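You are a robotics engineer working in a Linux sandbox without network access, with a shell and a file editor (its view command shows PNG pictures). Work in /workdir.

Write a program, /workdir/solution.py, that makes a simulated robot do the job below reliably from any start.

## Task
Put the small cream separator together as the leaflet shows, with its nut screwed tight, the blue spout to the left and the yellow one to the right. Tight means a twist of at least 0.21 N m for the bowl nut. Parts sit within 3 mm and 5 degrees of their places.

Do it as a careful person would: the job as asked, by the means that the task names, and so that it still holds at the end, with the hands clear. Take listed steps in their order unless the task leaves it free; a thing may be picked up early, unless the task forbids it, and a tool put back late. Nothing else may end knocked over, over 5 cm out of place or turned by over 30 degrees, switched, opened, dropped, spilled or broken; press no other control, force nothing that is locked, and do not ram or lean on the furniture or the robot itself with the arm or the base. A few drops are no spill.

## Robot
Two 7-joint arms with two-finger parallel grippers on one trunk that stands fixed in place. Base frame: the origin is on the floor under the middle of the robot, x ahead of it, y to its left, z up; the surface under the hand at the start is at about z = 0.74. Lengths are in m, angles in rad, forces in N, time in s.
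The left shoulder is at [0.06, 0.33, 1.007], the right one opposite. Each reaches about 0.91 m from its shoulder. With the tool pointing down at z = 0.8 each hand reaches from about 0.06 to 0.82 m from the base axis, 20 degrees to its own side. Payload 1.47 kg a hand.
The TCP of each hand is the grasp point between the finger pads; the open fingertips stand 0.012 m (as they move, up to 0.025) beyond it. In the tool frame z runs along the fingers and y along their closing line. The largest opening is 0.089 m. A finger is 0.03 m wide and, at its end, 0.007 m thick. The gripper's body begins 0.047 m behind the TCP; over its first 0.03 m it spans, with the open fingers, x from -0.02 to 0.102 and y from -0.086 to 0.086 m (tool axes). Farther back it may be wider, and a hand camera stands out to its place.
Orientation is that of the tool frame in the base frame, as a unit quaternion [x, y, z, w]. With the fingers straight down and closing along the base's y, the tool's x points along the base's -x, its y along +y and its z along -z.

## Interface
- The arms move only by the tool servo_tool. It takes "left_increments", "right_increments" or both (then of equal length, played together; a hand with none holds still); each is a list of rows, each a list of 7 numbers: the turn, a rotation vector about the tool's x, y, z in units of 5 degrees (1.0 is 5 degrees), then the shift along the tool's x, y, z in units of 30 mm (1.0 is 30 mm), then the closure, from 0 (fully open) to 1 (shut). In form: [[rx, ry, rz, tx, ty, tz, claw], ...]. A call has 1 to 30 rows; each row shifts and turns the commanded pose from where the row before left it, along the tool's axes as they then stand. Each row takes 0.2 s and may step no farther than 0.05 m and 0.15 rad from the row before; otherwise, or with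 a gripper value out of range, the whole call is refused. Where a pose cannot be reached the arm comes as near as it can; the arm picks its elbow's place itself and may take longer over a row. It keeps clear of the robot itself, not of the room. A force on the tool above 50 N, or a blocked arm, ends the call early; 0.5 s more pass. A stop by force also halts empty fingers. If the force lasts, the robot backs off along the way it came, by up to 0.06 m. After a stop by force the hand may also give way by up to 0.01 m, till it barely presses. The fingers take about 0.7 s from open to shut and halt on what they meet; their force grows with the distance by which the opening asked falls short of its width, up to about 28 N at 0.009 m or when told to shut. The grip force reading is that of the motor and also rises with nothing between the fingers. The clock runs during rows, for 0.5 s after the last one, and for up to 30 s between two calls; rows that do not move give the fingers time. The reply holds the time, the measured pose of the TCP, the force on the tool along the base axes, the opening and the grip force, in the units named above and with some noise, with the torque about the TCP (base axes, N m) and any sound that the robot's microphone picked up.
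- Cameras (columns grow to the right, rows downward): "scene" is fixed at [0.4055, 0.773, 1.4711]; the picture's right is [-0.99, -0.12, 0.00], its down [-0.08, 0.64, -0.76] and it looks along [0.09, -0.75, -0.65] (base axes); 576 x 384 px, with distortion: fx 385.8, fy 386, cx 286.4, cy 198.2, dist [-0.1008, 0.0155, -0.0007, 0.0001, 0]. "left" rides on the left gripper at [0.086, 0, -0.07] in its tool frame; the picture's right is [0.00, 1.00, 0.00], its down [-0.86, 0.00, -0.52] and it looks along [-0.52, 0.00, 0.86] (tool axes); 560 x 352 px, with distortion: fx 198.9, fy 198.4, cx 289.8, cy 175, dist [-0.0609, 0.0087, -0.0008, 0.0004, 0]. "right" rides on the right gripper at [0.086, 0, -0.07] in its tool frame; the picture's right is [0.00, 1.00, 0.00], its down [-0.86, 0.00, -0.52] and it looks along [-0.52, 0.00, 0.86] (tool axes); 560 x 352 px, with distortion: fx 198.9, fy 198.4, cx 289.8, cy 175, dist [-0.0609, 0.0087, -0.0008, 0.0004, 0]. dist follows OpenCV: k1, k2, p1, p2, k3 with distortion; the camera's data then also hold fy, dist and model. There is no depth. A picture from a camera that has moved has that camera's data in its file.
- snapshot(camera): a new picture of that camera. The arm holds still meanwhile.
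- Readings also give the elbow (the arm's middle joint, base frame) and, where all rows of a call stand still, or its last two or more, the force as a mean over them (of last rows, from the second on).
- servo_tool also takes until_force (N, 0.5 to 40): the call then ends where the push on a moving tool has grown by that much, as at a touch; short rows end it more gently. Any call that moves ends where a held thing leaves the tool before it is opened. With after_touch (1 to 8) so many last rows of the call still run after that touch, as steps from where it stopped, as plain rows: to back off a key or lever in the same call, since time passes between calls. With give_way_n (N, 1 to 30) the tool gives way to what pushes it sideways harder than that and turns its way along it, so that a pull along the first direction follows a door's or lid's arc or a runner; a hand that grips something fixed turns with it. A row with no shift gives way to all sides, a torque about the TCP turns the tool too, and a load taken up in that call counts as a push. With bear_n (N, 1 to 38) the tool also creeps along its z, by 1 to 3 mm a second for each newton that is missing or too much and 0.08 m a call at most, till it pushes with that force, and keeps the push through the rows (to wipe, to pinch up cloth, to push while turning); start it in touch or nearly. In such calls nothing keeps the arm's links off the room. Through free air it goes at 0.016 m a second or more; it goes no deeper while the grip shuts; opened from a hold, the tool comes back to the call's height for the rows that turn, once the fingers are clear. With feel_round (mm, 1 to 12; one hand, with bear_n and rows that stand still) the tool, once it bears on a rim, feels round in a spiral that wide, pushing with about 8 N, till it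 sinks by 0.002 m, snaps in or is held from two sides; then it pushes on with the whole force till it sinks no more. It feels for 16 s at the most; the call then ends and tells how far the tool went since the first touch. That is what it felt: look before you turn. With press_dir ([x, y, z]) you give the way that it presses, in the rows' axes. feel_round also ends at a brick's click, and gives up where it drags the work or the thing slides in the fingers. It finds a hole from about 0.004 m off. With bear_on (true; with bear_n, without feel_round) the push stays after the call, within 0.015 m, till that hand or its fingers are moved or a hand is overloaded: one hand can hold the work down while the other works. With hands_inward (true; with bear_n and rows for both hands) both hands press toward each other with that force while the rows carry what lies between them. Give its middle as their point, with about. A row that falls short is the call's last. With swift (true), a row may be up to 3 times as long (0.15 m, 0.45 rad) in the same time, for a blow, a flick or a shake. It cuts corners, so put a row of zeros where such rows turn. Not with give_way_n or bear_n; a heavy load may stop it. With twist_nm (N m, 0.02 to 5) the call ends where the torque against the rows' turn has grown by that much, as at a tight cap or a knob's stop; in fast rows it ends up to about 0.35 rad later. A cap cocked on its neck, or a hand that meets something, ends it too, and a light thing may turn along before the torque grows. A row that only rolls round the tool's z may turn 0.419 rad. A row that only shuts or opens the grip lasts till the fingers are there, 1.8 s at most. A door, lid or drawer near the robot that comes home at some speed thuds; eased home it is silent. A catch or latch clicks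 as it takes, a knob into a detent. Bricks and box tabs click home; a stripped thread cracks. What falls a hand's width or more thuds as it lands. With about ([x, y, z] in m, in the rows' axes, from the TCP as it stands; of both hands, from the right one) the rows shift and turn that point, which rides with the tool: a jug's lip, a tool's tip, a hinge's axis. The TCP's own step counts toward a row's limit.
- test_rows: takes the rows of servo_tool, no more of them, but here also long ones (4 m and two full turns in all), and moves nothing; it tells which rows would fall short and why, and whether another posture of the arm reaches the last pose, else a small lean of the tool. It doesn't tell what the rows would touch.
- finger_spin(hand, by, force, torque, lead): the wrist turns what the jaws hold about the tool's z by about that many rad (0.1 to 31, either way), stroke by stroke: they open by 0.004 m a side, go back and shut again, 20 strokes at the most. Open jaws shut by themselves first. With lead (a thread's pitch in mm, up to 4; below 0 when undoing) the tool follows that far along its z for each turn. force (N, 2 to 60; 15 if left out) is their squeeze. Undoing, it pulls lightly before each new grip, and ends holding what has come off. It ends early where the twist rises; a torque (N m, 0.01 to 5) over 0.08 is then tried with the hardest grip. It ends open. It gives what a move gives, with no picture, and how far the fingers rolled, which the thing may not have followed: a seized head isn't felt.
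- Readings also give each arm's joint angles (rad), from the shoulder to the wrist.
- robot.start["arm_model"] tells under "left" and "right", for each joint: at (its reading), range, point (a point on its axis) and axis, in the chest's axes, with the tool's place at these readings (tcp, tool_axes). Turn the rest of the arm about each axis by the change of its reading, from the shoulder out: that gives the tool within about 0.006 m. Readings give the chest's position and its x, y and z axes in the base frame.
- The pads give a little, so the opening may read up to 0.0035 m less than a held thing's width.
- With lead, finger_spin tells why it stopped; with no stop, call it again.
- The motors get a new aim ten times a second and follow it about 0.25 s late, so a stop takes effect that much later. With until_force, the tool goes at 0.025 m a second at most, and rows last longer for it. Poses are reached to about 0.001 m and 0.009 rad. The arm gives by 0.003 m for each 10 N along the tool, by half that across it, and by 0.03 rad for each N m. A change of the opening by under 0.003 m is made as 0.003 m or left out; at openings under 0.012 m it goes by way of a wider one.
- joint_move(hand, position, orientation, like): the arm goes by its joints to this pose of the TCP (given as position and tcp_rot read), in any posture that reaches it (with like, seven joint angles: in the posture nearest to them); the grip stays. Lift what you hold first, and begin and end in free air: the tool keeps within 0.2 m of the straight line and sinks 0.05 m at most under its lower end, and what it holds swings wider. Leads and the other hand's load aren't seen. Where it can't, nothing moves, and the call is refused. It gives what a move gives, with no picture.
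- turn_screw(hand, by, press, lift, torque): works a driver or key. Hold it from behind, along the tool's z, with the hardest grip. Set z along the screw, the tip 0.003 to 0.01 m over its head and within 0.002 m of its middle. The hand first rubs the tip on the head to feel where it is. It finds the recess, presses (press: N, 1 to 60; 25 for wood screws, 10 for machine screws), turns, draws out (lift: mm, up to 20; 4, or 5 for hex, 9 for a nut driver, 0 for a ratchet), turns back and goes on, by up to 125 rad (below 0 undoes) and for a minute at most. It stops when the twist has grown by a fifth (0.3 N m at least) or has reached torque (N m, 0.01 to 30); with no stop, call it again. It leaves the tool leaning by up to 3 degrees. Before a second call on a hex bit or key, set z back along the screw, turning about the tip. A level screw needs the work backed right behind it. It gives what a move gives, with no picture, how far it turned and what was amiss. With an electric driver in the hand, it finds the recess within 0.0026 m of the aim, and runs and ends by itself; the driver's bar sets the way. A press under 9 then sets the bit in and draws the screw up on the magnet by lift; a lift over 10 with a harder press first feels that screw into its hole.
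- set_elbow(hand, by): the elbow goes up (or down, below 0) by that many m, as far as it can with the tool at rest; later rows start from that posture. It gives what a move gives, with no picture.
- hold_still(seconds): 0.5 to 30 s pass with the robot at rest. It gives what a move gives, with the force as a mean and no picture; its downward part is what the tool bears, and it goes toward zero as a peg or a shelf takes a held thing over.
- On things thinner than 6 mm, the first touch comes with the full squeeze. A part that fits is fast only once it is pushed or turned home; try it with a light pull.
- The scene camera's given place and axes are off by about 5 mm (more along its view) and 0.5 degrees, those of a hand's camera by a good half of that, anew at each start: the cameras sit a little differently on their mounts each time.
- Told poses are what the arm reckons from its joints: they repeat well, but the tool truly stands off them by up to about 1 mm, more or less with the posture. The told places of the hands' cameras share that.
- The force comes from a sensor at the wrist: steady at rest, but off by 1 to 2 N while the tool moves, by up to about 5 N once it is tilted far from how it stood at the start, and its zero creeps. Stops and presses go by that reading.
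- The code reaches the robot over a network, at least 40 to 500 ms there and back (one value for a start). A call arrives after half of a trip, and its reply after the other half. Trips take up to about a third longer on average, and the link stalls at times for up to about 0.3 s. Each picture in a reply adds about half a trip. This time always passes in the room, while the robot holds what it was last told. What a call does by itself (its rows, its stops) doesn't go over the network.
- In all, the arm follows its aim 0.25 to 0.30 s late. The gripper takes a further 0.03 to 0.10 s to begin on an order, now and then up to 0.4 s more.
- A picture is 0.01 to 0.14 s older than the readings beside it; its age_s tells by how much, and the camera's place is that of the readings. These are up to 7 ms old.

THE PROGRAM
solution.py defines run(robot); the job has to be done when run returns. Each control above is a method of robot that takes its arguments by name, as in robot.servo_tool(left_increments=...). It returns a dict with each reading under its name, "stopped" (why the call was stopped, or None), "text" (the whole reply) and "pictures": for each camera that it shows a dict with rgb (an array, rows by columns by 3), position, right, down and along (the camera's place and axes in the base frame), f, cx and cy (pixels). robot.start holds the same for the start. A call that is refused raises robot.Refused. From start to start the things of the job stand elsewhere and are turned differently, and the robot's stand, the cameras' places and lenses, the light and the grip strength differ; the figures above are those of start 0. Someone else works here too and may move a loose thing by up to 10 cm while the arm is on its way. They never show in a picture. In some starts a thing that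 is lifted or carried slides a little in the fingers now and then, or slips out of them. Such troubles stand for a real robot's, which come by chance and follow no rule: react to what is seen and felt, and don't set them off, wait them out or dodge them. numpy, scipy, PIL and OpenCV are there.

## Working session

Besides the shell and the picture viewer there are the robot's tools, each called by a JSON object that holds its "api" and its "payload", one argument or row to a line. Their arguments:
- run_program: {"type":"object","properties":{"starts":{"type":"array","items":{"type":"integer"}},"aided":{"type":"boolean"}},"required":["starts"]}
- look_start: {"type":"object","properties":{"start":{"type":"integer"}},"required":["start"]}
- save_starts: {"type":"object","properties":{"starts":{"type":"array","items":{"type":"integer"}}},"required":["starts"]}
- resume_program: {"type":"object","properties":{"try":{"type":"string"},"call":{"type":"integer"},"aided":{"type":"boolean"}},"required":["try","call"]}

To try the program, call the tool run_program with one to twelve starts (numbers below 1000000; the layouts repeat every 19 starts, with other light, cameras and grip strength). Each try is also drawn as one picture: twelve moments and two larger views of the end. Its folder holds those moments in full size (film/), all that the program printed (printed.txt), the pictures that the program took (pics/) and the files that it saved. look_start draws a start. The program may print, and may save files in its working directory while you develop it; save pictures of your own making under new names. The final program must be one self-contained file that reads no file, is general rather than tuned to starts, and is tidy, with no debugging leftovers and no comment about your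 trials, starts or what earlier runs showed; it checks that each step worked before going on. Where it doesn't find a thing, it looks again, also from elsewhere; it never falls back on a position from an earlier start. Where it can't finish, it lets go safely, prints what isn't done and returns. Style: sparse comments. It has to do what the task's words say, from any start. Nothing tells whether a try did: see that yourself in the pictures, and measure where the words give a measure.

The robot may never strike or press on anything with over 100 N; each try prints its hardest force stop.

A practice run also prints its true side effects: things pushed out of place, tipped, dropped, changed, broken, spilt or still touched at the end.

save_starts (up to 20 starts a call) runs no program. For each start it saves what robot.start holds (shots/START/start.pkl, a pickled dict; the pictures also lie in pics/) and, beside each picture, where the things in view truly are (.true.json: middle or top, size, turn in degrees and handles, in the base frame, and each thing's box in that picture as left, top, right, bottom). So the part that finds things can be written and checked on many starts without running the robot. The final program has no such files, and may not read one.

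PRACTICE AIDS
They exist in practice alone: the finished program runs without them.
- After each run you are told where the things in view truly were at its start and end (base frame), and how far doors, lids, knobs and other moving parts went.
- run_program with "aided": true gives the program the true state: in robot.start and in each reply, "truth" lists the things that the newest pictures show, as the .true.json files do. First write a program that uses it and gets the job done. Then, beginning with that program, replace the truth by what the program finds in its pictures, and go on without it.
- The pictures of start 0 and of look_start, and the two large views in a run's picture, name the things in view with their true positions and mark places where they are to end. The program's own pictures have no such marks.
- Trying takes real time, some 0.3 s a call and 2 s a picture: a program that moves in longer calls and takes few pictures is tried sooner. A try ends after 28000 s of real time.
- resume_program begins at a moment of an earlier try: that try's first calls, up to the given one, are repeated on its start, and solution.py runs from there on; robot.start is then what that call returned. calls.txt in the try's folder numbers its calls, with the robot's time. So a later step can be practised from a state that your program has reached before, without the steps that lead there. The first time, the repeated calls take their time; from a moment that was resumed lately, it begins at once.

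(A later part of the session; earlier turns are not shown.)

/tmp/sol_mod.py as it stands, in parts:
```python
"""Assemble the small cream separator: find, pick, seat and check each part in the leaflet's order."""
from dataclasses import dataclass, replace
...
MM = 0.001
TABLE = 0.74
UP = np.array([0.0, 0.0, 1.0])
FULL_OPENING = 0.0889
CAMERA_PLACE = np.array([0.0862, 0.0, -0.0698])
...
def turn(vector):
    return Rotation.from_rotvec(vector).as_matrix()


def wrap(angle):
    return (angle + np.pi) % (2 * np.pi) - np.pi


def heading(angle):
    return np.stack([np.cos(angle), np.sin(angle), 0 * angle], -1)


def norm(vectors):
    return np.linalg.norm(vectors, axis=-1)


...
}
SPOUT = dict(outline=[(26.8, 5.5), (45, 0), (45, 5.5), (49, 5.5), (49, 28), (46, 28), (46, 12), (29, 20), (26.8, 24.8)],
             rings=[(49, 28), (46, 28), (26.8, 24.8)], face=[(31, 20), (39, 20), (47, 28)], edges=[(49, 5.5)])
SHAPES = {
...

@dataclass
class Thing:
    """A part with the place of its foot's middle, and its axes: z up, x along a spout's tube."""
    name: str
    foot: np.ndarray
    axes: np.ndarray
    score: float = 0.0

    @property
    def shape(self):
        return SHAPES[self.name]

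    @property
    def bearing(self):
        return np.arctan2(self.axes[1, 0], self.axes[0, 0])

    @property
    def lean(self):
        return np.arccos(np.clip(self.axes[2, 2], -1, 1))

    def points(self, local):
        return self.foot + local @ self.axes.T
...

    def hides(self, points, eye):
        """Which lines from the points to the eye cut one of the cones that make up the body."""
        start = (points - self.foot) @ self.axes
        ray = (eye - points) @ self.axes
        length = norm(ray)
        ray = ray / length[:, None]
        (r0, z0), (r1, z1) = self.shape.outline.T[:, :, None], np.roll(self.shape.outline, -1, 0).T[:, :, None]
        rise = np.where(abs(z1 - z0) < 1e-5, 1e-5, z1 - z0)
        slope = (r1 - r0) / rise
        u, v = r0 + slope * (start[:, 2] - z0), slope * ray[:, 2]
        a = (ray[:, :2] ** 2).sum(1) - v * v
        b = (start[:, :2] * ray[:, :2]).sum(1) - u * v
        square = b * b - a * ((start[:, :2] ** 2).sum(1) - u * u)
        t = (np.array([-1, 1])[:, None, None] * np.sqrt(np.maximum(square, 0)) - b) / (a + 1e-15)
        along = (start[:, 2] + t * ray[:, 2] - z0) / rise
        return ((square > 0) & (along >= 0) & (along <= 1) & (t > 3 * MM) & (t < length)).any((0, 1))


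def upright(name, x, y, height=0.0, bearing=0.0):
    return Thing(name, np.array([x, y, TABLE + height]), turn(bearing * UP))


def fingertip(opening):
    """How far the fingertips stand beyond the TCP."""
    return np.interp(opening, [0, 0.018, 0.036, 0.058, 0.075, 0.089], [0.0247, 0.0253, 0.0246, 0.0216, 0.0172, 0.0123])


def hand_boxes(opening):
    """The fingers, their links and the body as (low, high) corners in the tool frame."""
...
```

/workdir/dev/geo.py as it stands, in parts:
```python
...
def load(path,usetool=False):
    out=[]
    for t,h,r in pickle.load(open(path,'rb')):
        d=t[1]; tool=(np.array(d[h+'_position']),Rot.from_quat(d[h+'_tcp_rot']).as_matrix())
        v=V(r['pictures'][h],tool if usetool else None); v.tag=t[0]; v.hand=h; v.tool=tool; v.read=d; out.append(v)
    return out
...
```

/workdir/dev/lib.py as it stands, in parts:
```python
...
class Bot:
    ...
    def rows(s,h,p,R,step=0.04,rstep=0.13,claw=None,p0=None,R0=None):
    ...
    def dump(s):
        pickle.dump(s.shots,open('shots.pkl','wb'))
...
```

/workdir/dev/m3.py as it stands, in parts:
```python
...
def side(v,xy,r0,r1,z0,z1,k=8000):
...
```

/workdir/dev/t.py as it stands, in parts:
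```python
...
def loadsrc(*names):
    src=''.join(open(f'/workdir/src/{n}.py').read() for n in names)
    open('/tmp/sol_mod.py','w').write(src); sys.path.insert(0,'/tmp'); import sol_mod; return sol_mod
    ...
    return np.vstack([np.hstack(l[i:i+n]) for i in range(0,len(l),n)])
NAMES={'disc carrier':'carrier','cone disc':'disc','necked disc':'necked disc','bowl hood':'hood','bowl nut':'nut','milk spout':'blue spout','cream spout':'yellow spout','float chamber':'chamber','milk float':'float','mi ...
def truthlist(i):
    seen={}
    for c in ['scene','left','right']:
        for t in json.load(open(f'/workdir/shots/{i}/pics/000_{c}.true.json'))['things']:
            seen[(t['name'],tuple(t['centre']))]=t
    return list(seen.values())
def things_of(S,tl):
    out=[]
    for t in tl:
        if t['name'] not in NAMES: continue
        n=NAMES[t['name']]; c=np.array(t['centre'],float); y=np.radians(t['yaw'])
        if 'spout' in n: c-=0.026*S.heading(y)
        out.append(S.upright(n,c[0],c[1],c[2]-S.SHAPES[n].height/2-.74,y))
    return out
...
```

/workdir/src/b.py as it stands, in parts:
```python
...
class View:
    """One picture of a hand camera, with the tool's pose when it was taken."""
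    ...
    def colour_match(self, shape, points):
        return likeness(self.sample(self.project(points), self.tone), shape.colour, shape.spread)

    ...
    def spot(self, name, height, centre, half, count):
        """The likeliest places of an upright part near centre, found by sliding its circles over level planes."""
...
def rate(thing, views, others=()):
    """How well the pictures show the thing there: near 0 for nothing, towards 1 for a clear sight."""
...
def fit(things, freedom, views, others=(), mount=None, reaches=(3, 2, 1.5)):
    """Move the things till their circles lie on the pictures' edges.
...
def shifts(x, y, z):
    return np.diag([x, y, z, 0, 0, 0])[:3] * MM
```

View /workdir/v/sp.png

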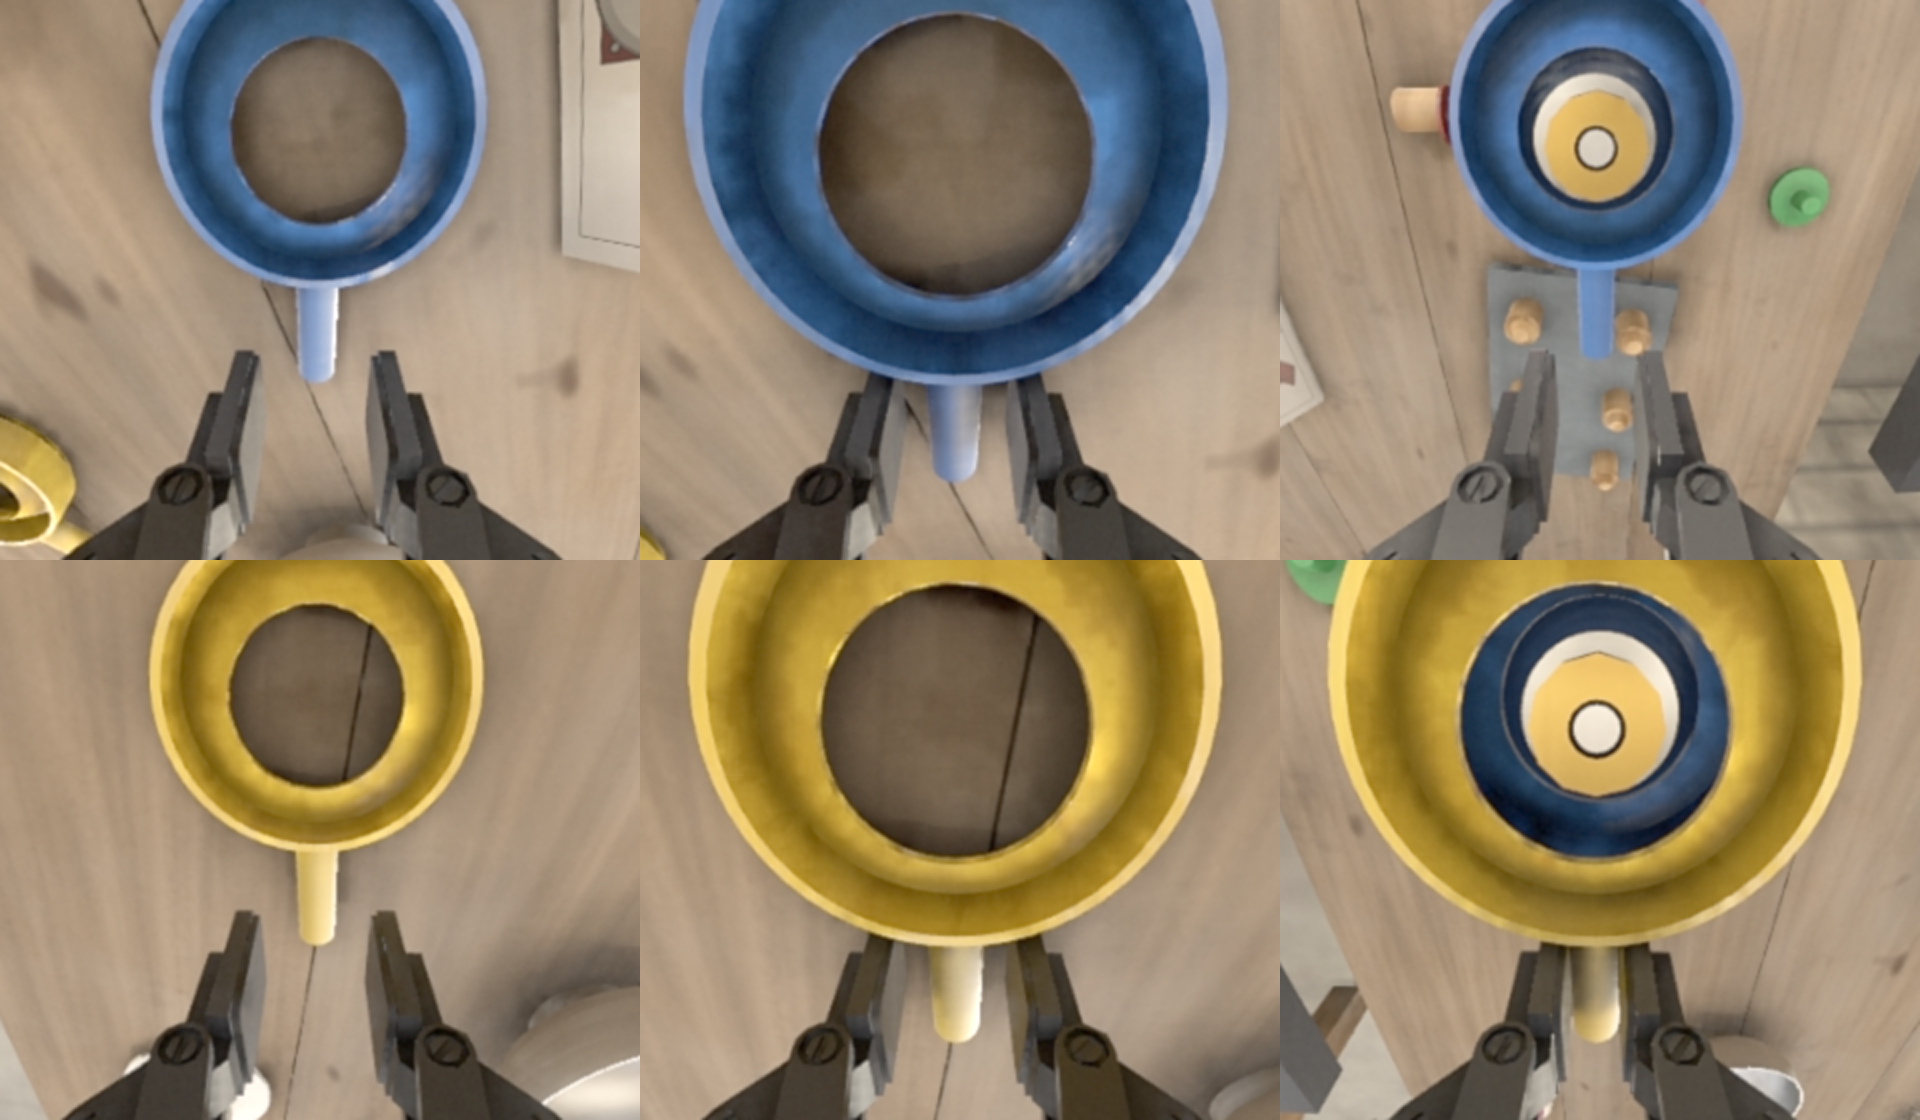

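```bash
cd /workdir; python - <<'E'
s=open('src/a.py').read()
s=s.replace("outline=[(26.8, 5.5), (45, 0), (45, 5.5), (49, 5.5), (49, 28), (46, 28), (46, 12), (29, 20), (26.8, 24.8)]","outline=[(26.8, 23), (43, 0), (45, 0), (45, 5.5), (49, 5.5), (49, 28), (46, 28), (45, 7), (26.8, 24.8)]")
s=s.replace("face=[(31, 20), (39, 20), (47, 28)]","face=[(31, 21), (38, 15), (47, 28)]")
s=s.replace('''    def hides(self''','''    def seen_from(self, place, axes):
        return replace(self, foot=(self.foot - place) @ axes, axes=axes.T @ self.axes)

    def carried_by(self, place, axes):
        return replace(self, foot=place + axes @ self.foot, axes=axes @ self.axes)

    def hides(self''')
s=s.replace("    axes: np.ndarray\n    score: float = 0.0\n","    axes: np.ndarray\n").replace("@dataclass\nclass Thing","@dataclass(eq=False)\nclass Thing")
s=s.replace('''    @property
    def lean(self):''','''    @property
    def height(self):
        return self.foot[2] - TABLE

    @property
    def lean(self):''')
open('src/a.py','w').write(s)
E
cat >> src/b.py <<'E'


def aim_tube(spout, views, others, span=np.pi):
    """The spout turned so that its x lies along the tube, or unchanged where no tube is in sight."""
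    angles = np.arange(-span, span, 0.01)
    tube = (np.linspace(58, 92, 8)[:, None, None] * heading(angles) + 15 * UP) * MM
    points = spout.points(tube.reshape(-1, 3))
    coloured = seen = 0
    for view in views:
        visible = view.visible(points, [spout, *others])
        coloured += (visible * (view.colour_match(spout.shape, points) > 0.25)).reshape(8, -1).sum(0)
        seen += visible.reshape(8, -1).sum(0)
    share = coloured / (seen + 1)
    near = abs(wrap(angles[:, None] - angles)) < 0.2
    window = near[np.argmax(near @ share)]
    if share[window].max() < 0.5 or seen[window].min() < 3:
        return spout
    direction = (share[window] ** 2) @ heading(angles[window])
    return replace(spout, axes=spout.axes @ turn(np.arctan2(direction[1], direction[0]) * UP))


def sharpen(thing, views, others):
    """The upright thing's best place close by."""
    thing = fit([thing], [shifts(4, 4, 0)], views, others)[0]
    return aim_tube(thing, views, others) if 'spout' in thing.name else thing


def overlaps(thing, others):
    return any(norm(thing.foot[:2] - other.foot[:2]) < 0.8 * (thing.shape.radius + other.shape.radius) for other in others)


def candidates(name, views, others, centre=None, half=0.27):
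    """Sightings of an upright part as (rating, thing), around centre or else under each camera."""
    found = []
    for view in views:
        for height in (PEG_SEAT, 0) if 'disc' in name else (0,):
            for thing in view.spot(name, height, view.place if centre is None else centre, half, 7 if name == 'disc' else 3):
                if not overlaps(thing, others) and all(norm(thing.foot - known.foot) > 4 * MM for known in found):
                    found.append(thing)
    found = [fit([thing], [shifts(4, 4, 0)], views, others)[0] for thing in found if rate(thing, views, others) > 0.08]
    return sorted(((rate(thing, views, others), thing) for thing in found), key=lambda pair: -pair[0])

E
cat > src/c.py <<'E'

# ---------------------------------------------------------------- moving

class Trouble(Exception):
    """A step went wrong in a way that is worth another try."""


def pointing(yaw, tilt=0.0):
    """Tool axes with the camera towards yaw and the fingertips leaning that way by tilt."""
    return turn(yaw * UP) @ turn([0, -tilt, 0]) @ np.diag([1.0, -1.0, -1.0])


def yaw_of(axes):
    return np.arctan2(axes[0, 1], -axes[1, 1])


class Arm:
    REACH = 0.636

    def __init__(self, robot, side):
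        self.robot, self.side = robot, side
        self.sign = 1 if side == 'left' else -1
        self.shoulder = np.add(robot.start['chest position'], robot.start['arm_model'][side]['point'][0])
        self.mount = np.zeros(6)
        self.read(robot.start)
        self.aim = self.pose
        self.claw = max(0.0, 1 - self.opening / FULL_OPENING)
        self.grasp = None
        self.parked = False

    def read(self, reply):
        self.reply = reply
        self.place = np.array(reply[f'{self.side}_position'])
        self.axes = Rotation.from_quat(reply[f'{self.side}_tcp_rot']).as_matrix()
        self.opening = reply[f'{self.side}_grip_width']

    @property
    def pose(self):
        return self.place, self.axes

    def azimuth(self, place):
        return np.arctan2(*(place - self.shoulder)[1::-1])

    def roll(self, place, axes):
        """The wrist's turn from the middle of its range, where the camera faces away from the shoulder."""
        return wrap(yaw_of(axes) - self.azimuth(place))

    def stretch(self, place, axes):
        """The distance from the shoulder to the wrist."""
        wrist = place - 0.2468 * axes[:, 2] - self.shoulder
        along = wrist @ axes[:, 2]
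        return np.hypot(along, norm(wrist - along * axes[:, 2]) - 0.076)

    def within_reach(self, place, axes):
        while self.stretch(place, axes) > self.REACH + 4 * MM and norm((place - self.shoulder)[:2]) > 0.3:
            place = place - 2 * MM * heading(self.azimuth(place))
        return place, axes

    def move(self, *poses, step=0.04, **guard):
        """Go through the poses in straight lines. Tells whether a guard ended the move."""
        rows, (place, axes) = [], self.aim
        for goal, goal_axes in poses:
            rotation = Rotation.from_matrix(axes.T @ goal_axes).as_rotvec()
            count = max(1, int(np.ceil(max(norm(goal - place) / step, norm(rotation) / 0.13))))
            for _ in range(count):
                shift = axes.T @ (goal - place) / count
                rows.append([*map(float, rotation / count / np.radians(5)), *map(float, shift / 0.03), self.claw])
                axes = axes @ turn(rotation / count)
            place = goal
        self.aim, self.parked = (place, axes), False
        for first in range(0, len(rows), 30):
            self.read(self.robot.servo_tool(**{f'{self.side}_increments': rows[first:first + 30]}, **guard))
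            stopped, short = self.reply['stopped'], 'out of reach' in self.reply['text']
            if stopped or short or 'bear_n' in guard:
                self.aim = self.pose
            if self.grasp and self.opening < self.grasp.width / 3:
                raise Trouble('the part slipped out of the fingers')
            if stopped and guard:
                return True
            if stopped or short and norm(self.place - place) > 5 * MM:
                raise Trouble(f'the {self.side} arm did not get there: {stopped or "out of reach"}')
        return False

    def route(self, place, axes):
        """Poses on the way to this one, within reach and without turning the wrist through its stop."""
        start, start_axes = self.aim
        joint = self.sign * self.reply[f'{self.side}_joint angles'][6]
        first = self.azimuth(start) + joint + wrap(self.roll(start, start_axes) - joint)
        last = self.azimuth(place) + self.roll(place, axes)
        lean, end_lean = turn(-first * UP) @ start_axes, turn(-last * UP) @ axes
        change = Rotation.from_matrix(lean.T @ end_lean).as_rotvec()
        count = int(max(norm(place - start) / 0.036, (abs(last - first) + norm(change)) / 0.125)) + 1
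        return [self.within_reach(start + t * (place - start), turn((first + t * (last - first)) * UP) @ lean @ turn(t * change))
                for t in np.linspace(0, 1, count + 1)[1:]]

    def travel(self, place, axes, level):
        """Go up to the level, across and down to the pose."""
        start, start_axes = self.aim
        if start[2] < level - 2 * MM:
            self.move(*self.route(np.r_[start[:2], level], start_axes))
        over = np.r_[place[:2], max(level, place[2])]
        down = [self.within_reach(over + t * (place - over), axes) for t in np.linspace(0, 1, int(norm(place - over) / 0.03) + 2)[1:]]
        self.move(*self.route(over, axes), *down)

    def rise(self, by, step=0.02, **guard):
        return self.move((self.aim[0] + by * UP, self.aim[1]), step=step, **guard)

    def lower(self, by, gently=6 * MM):
        """Go down, the last part slowly. Tells whether something was touched."""
        return by > gently and self.rise(gently - by, 3 * MM, until_force=4) or self.rise(-min(by, gently), 1.5 * MM, until_force=3)

    def centre(self, point, over):
        """Bring a point that rides with the tool exactly over a place; the hop takes up the joints' slack."""
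        for _ in range(3):
            error = (over - self.place - self.axes @ point) * [1, 1, 0]
            if norm(error) < 0.35 * MM:
                break
            place, axes = self.aim[0] + error, self.aim[1]
            self.move((place + 3 * MM * UP, axes), (place, axes), (place, axes))

    def set_opening(self, opening):
        self.claw = float(np.clip(1 - opening / FULL_OPENING, 0, 1))
        self.move(self.aim)

    def look(self):
        self.read(self.robot.hold_still(seconds=0.5))
        picture = self.robot.snapshot(camera=self.side)['pictures'][self.side]
        return View(picture, *self.pose, self.opening, self.mount)

    def park(self):
        if not self.parked:
            place = np.array([0.33, self.sign * 0.46, 1.08])
            self.travel(place, pointing(0), max(1.05, self.aim[0][2]))
            self.parked = True

E
cat > src/d.py <<'E'

# ---------------------------------------------------------------- planning

@dataclass
class Grasp:
    """Lengths in mm. The pads meet the part at a height over its foot, and at a depth behind the fingertips."""
    width: float
    height: float
    depth: float
    approach: float = 16
    release: float = 7
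    ahead: float = 0
    aside: float = 0
    pick_tilt: float = 20
    seat_tilt: float = 20
    cost: float = 0

    def __post_init__(self):
        for length in 'width', 'height', 'depth', 'approach', 'release', 'ahead', 'aside':
            setattr(self, length, getattr(self, length) * MM)

    def contact(self):
        return (fingertip(self.width) - self.depth) * UP

    def pose(self, thing, yaw, tilt):
        axes = pointing(yaw, tilt)
        contact = thing.foot + self.height * UP - self.ahead * heading(yaw) - self.aside * axes[:, 1]
        return contact - axes @ self.contact(), axes


SPOUT_GRASPS = [Grasp(16, 15, 9, ahead=68, pick_tilt=15, seat_tilt=10),
                *(Grasp(5.5, 24, 3.5, 7, 7, aside=side * 46.3, pick_tilt=15, seat_tilt=15, cost=1.5) for side in (1, -1))]
GRASPS = {
    'carrier': [Grasp(19.4, 34, 10)],
    'disc': [Grasp(54.7, 1.2, 3.2, approach=14, release=5, seat_tilt=10)],
    'necked disc': [Grasp(27, 25, 6)],
    'hood': [Grasp(36.5, 56, 6)],
    'nut': [Grasp(29.6, 8.5, 4.5, pick_tilt=10, seat_tilt=10)],
    'blue spout': SPOUT_GRASPS,
    'yellow spout': SPOUT_GRASPS,
    'chamber': [Grasp(52, 35, 10, pick_tilt=25, seat_tilt=25)],
    'float': [Grasp(12.9, 22, 4, release=3.6, pick_tilt=20, seat_tilt=0)],
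    'tank': [Grasp(6, 56, 8, 20, 9, aside=side * 62.5, pick_tilt=25, seat_tilt=25) for side in (1, -1)],
}


@dataclass
class Plan:
    cost: float
    arm: Arm
    grasp: Grasp
    tilt: float
    yaw: float
    goal: Thing


def posts(things, pegs):
    """Upright cylinders (x, y, radius, top) that enclose what stands on the table."""
    found = [(*peg, radius, TABLE + top) for peg in pegs for radius, top in ((0.009, 0.048), (0.05, 0.012))]
    for thing in things:
        x, y, z = thing.foot
        found += [(x, y, radius, z + top) for radius, top in thing.shape.outline if top > 0 and radius > 0]
        if thing.name == 'separator':
            found += [(x, y, 0.08, z + 0.012), (x + 0.06, y, 0.035, z + 0.076), (x + 0.09, y, 0.025, z + 0.05)]
        found += tube_posts(thing)
    return np.array(found).reshape(-1, 4)


def tube_posts(thing):
    along = np.arange(0.055, 0.1, 0.01) if 'spout' in thing.name else []
    return [(*thing.points(np.array([r, 0, 0]))[:2], 0.009, thing.foot[2] + 0.023) for r in along]


def hand_points(opening):
    """Points on the lower faces of the hand and of its camera, in the tool frame."""
    boxes = [*hand_boxes(opening), [[0.04, -0.025, -0.1], [0.105, 0.025, -0.05]]]
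    return np.concatenate([np.stack(np.meshgrid(*(np.linspace(low[k], high[k], int((high[k] - low[k]) / 0.013) + 2) for k in (0, 1)),
                                                high[2]), -1).reshape(-1, 3) for low, high in boxes])


def clearance(points, obstacles):
    obstacles = obstacles[norm(obstacles[:, :2] - points[:, :2].mean(0)) < obstacles[:, 2] + 0.14]
    beside = norm(points[:, None, :2] - obstacles[:, :2]) - obstacles[:, 2]
    return np.maximum(beside, points[:, None, 2] - obstacles[:, 3]).min(initial=1)


class Planner:
    """Chooses the hand, the grasp and the tool's yaw and tilt with which a part gets from here to there."""
    YAWS = np.radians(np.arange(-180, 180, 10))

    def __init__(self, arms, others, pegs, back):
        self.arms, self.posts, self.back = arms, posts(others, pegs), back

    def cost(self, arm, grasp, thing, yaw, tilt, points):
        place, axes = grasp.pose(thing, yaw, tilt)
        seated = thing.height > 0.06
        headroom = 0.045 + max(0, 0.14 - thing.height) if seated else 0.075
        stretch = max(arm.stretch(place, axes), arm.stretch(place + headroom * UP, axes))
        roll = abs(arm.roll(place, axes))
        if stretch > arm.REACH or roll > 2.35 or arm.sign * place[1] < -0.2:
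            return np.inf
        cost = 30 * max(0, stretch - 0.58) + 20 * max(0, 0.25 - stretch) + 0.15 * roll ** 2
        if seated:
            return cost
        points = place + points @ axes.T
        room = clearance(points, np.vstack([self.posts, *(tube_posts(thing) if grasp.aside else [])]))
        overhang = (points[:, 0] - 0.5 * (points[:, 2] - TABLE)).max() - self.back
        return cost + 250 * max(0, 0.014 - room) + 40 * max(0, overhang) if room > 2 * MM else np.inf

    def best(self, thing, goal, arms=None, free=False):
        """The cheapest plan, or None. Unless free, a spout has to keep the goal's bearing."""
        keyed = 'spout' in thing.name and not free
        plans = []
        for arm in arms or self.arms:
            for grasp in GRASPS[thing.name]:
                points = hand_points(grasp.width + grasp.approach)
                most = min(grasp.pick_tilt, grasp.seat_tilt) if goal.height > 0.06 else grasp.pick_tilt
                yaws = [thing.bearing + np.pi] if grasp.ahead else self.YAWS
                for tilt in np.radians(np.arange(0, most + 1, 5)):
                    picks = np.array([self.cost(arm, grasp, thing, yaw, tilt, points) for yaw in yaws])
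                    yaw = yaws[picks.argmin()]
                    if not np.isfinite(picks.min()):
                        continue
                    if keyed:
                        options = [(pick, yaw, goal.bearing - thing.bearing) for pick, yaw in zip(picks, yaws) if np.isfinite(pick)]
                    else:
                        options = [(picks.min(), yaw, end - yaw) for end in self.YAWS]
                    for pick, yaw, swing in options:
                        end = replace(goal, axes=turn((thing.bearing + swing) * UP))
                        cost = pick + self.cost(arm, grasp, end, yaw + swing, tilt, points)
                        plans.append(Plan(cost + grasp.cost + 3 * tilt + 0.1 * abs(wrap(swing)), arm, grasp, tilt, yaw, end))
        return min((plan for plan in plans if np.isfinite(plan.cost)), key=lambda plan: plan.cost, default=None)

    def fits(self, thing, margin=0.012):
        """Whether the thing can stand there."""
        own = posts([thing], [])
        return (norm(own[:, None, :2] - self.posts[:, :2]) - own[:, None, 2] - self.posts[:, 2]).min() > margin

    def by_way_of(self, thing, goal, spots):
        """The cheapest plan to a spot on the table from which the goal can be reached, or None."""
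        found = []
        for x, y in spots:
            for swing in (0, -0.8, 0.8) if 'spout' in thing.name else (0,):
                rest = upright(thing.name, x, y, bearing=goal.bearing + swing)
                first = self.fits(rest) and self.best(thing, rest)
                second = first and self.best(first.goal, goal)
                if second:
                    found.append(replace(first, cost=first.cost + second.cost))
            if len(found) >= 4:
                break
        return min(found, key=lambda plan: plan.cost, default=None)

E
sed -i 's/^FULL_OPENING = 0.0889/PEG_SEAT = 0.0275\nFULL_OPENING = 0.0889/' src/a.py
cat > /tmp/a.py <<'E'
import sys; sys.path.insert(0,'dev')
from t import *
S=loadsrc('a','b','c','d')
from multiprocessing import Pool
SEP=[(.53,.05),(.48,0),(.63,.15),(.63,0),(.53,0),(.58,.05),(.63,.1),(.43,0),(.53,.05),(.58,0),(.53,.05),(.63,.05),(.53,.1),(.58,.15),(.48,.1),(.63,-.05),(.53,.1),(.58,0),(.53,0)]
json.dump(SEP*2,open('dev/sep.json','w'))
STEPS=[('carrier',92,0)]+[('disc',96+4*k,0) for k in range(5)]+[('necked disc',116,0),('hood',92,0),('nut',163,0),('blue spout',116,90),('yellow spout',138,-90),('chamber',160,0),('float',178,0),('tank',196,0)]
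def job(i):
    class R: start=pickle.load(open(f'shots/{i}/start.pkl','rb'))
    arms=[S.Arm(R,h) for h in('left','right')]; th=things_of(S,truthlist(i)); sep=S.upright('separator',*SEP[i]); stack=[sep]
    pegs=[t.foot[:2] for t in th if 'disc' in t.name]; out=[]; t0=time.time()
    for n,z,b in STEPS:
        t=min((t for t in th if t.name==n),key=lambda t:S.norm(t.foot-sep.foot)); th.remove(t)
        pl=S.Planner(arms,th+stack,[p for p in pegs if S.norm(p-t.foot[:2])>.02],SEP[i][0]+.2)
        g=S.upright(n,*SEP[i],z*1e-3,np.radians(b)); p=pl.best(t,g); pre=''
        if p is None:
            sp=np.mgrid[-.16:.1:.03,-.45:.45:.03].reshape(2,-1).T+SEP[i]; sp=sp[np.argsort(S.norm(sp-[.45,0]))]
            p=pl.by_way_of(t,g,sp); pre='STAGE'+(str(p.goal.foot[:2].round(2)) if p else '')
        out.append(f"{n[:3]}:{pre}"+('NONE' if p is None else f"{p.arm.side[0]}{np.degrees(p.tilt):.0f}{'w' if p.grasp.aside else ''}/{p.cost:.1f}"))
        stack.append(g)
    return f"{i} {time.time()-t0:.0f}s "+' '.join(out)
with Pool(2) as p:
    for l in p.imap(job,range(19)): print(l,flush=True)
E
cp /tmp/a.py dev/plantest.py; OMP_NUM_THREADS=1 OPENBLAS_NUM_THREADS=1 python /tmp/a.py
```

```text
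0 1s car:l0/0.0 dis:l0/0.0 dis:l0/0.0 dis:l0/0.0 dis:l0/0.0 dis:l0/0.1 nec:l0/0.0 hoo:l0/0.0 nut:l5/0.7 blu:r0/2.8 yel:r0/0.5 cha:r0/0.1 flo:l0/0.1 tan:r0w/0.1
1 1s car:r0/0.0 dis:l0/0.0 dis:l0/0.1 dis:l0/0.1 dis:l0/0.1 dis:l0/0.1 nec:l0/0.0 hoo:l0/0.0 nut:l0/0.0 blu:r0w/2.0 yel:r0/0.9 cha:r0/0.1 flo:l0/0.5 tan:r0w/0.0
2 1s car:l20/2.1 dis:l0/0.0 dis:l0/0.0 dis:l0/0.0 dis:l0/0.0 dis:l0/0.2 nec:l5/0.3 hoo:l0/0.0 nut:l0/0.0 blu:l10/2.5 yel:l0w/1.6 cha:r25/1.8 flo:l0/0.1 tan:r25w/1.9
3 1s car:r10/0.5 dis:l5/0.5 dis:l5/0.5 dis:l10/0.9 dis:l5/0.5 dis:l10/0.7 nec:l15/0.9 hoo:l10/0.6 nut:l10/0.5 blu:r15w/3.0 yel:r0/0.5 cha:r10/0.6 flo:r0/5.3 tan:r10w/0.6
4 1s car:l10/0.6 dis:l0/0.0 dis:l0/0.0 dis:l0/0.1 dis:l0/0.0 dis:l0/0.0 nec:l0/0.0 hoo:l0/0.0 nut:l0/0.0 blu:r0w/1.6 yel:r0/1.1 cha:r0/0.0 flo:r0/0.0 tan:r0w/0.1
5 1s car:l0/0.0 dis:l0/0.0 dis:l0/0.0 dis:l0/0.0 dis:l0/0.0 dis:l0/0.0 nec:l0/0.0 hoo:l10/0.5 nut:l0/0.1 blu:r0w/3.3 yel:r0/0.9 cha:r10/0.6 flo:l0/1.1 tan:r5w/0.4
6 2s car:l0/0.0 dis:l0/0.0 dis:l0/0.3 dis:l0/0.0 dis:l5/0.6 dis:l0/0.0 nec:l0/0.0 hoo:l5/0.3 nut:l0/0.0 blu:l15w/5.0 yel:r10/1.5 cha:l5/0.4 flo:STAGE[ 0.47 -0.02]l10/3.4 tan:r25w/1.4
7 2s car:l0/0.1 dis:r0/0.0 dis:l0/0.0 dis:l0/0.0 dis:l0/0.1 dis:l0/0.1 nec:l0/0.0 hoo:l0/0.0 nut:r0/0.4 blu:l0/1.5 yel:l0w/2.4 cha:r0/0.1 flo:l0/0.7 tan:r0w/0.1
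8 1s car:l0/0.0 dis:l0/0.0 dis:l0/0.0 dis:l0/0.2 dis:l0/0.1 dis:l0/0.3 nec:l0/0.1 hoo:l0/0.1 nut:l0/0.0 blu:l10/0.9 yel:r0/0.3 cha:r0/0.1 flo:r0/0.7 tan:r0w/0.1
9 1s car:l0/0.0 dis:l0/0.0 dis:l0/0.0 dis:l0/0.0 dis:l0/0.0 dis:l0/0.0 nec:l0/0.0 hoo:l5/0.3 nut:l0/0.1 blu:r0w/1.8 yel:r0w/2.2 cha:r0/0.3 flo:r0/0.4 tan:r0w/0.1
10 2s car:r0/0.0 dis:l0/0.0 dis:l0/0.0 dis:l0/0.1 dis:l0/0.1 dis:l0/0.1 nec:l0/0.0 hoo:l0/0.1 nut:l0/0.1 blu:r0/2.3 yel:r0/0.4 cha:r0/0.0 flo:l0/0.0 tan:r0w/0.1
11 2s car:l5/0.3 dis:l5/0.3 dis:l5/0.3 dis:l5/0.3 dis:l10/0.7 dis:l5/0.3 nec:l5/0.3 hoo:l5/0.5 nut:l5/0.3 blu:r15w/2.7 yel:l0w/1.9 cha:r15/0.9 flo:l0/0.9 tan:r15w/1.1
12 1s car:l0/0.0 dis:l0/0.0 dis:l0/0.0 dis:l0/0.0 dis:l0/0.0 dis:l0/0.0 nec:l0/0.1 hoo:l0/0.0 nut:l0/0.1 blu:r0w/1.6 yel:r0/0.4 cha:r5/0.4 flo:l0/0.0 tan:r0w/0.3
13 1s car:l0/0.2 dis:l0/0.0 dis:l0/0.0 dis:l5/0.3 dis:l0/0.1 dis:l10/0.6 nec:l0/0.0 hoo:l0/0.1 nut:l0/0.7 blu:l10w/2.3 yel:l0/0.8 cha:r20/1.1 flo:l0/0.0 tan:r20w/1.2
14 1s car:l0/0.1 dis:l0/0.0 dis:l0/0.0 dis:l0/0.0 dis:l0/0.1 dis:l0/0.1 nec:l0/0.0 hoo:l0/0.1 nut:r0/0.0 blu:l0/0.8 yel:r0/0.4 cha:r0/0.1 flo:r0/0.3 tan:r0w/0.1
15 1s car:r5/0.3 dis:l10/0.8 dis:l10/0.8 dis:l10/2.1 dis:l10/0.8 dis:l10/1.3 nec:l20/2.0 hoo:l20/2.4 nut:r10/0.9 blu:r0w/1.9 yel:r0/0.4 cha:r5/0.4 flo:r0/1.5 tan:r0w/0.3
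16 1s car:l0/0.0 dis:l0/0.0 dis:l0/0.0 dis:l0/0.0 dis:l0/0.1 dis:l0/0.0 nec:l0/0.0 hoo:l0/0.0 nut:l0/0.0 blu:l0w/2.9 yel:r0/0.4 cha:r5/0.4 flo:l0/0.0 tan:r0w/0.3
17 1s car:l0/0.0 dis:l0/0.0 dis:l0/0.0 dis:l5/0.3 dis:l0/0.0 dis:l5/0.3 nec:l10/0.5 hoo:l5/0.3 nut:l0/0.1 blu:r0/2.0 yel:r0/0.4 cha:r0/0.3 flo:r0/0.4 tan:r0w/0.1
18 1s car:r0/0.0 dis:l0/0.0 dis:l0/0.0 dis:l0/0.1 dis:l0/0.0 dis:l0/0.2 nec:l0/0.0 hoo:l0/0.0 nut:l0/0.0 blu:r0/1.5 yel:l0/1.8 cha:r0/0.0 flo:l0/1.9 tan:r0w/0.1
```

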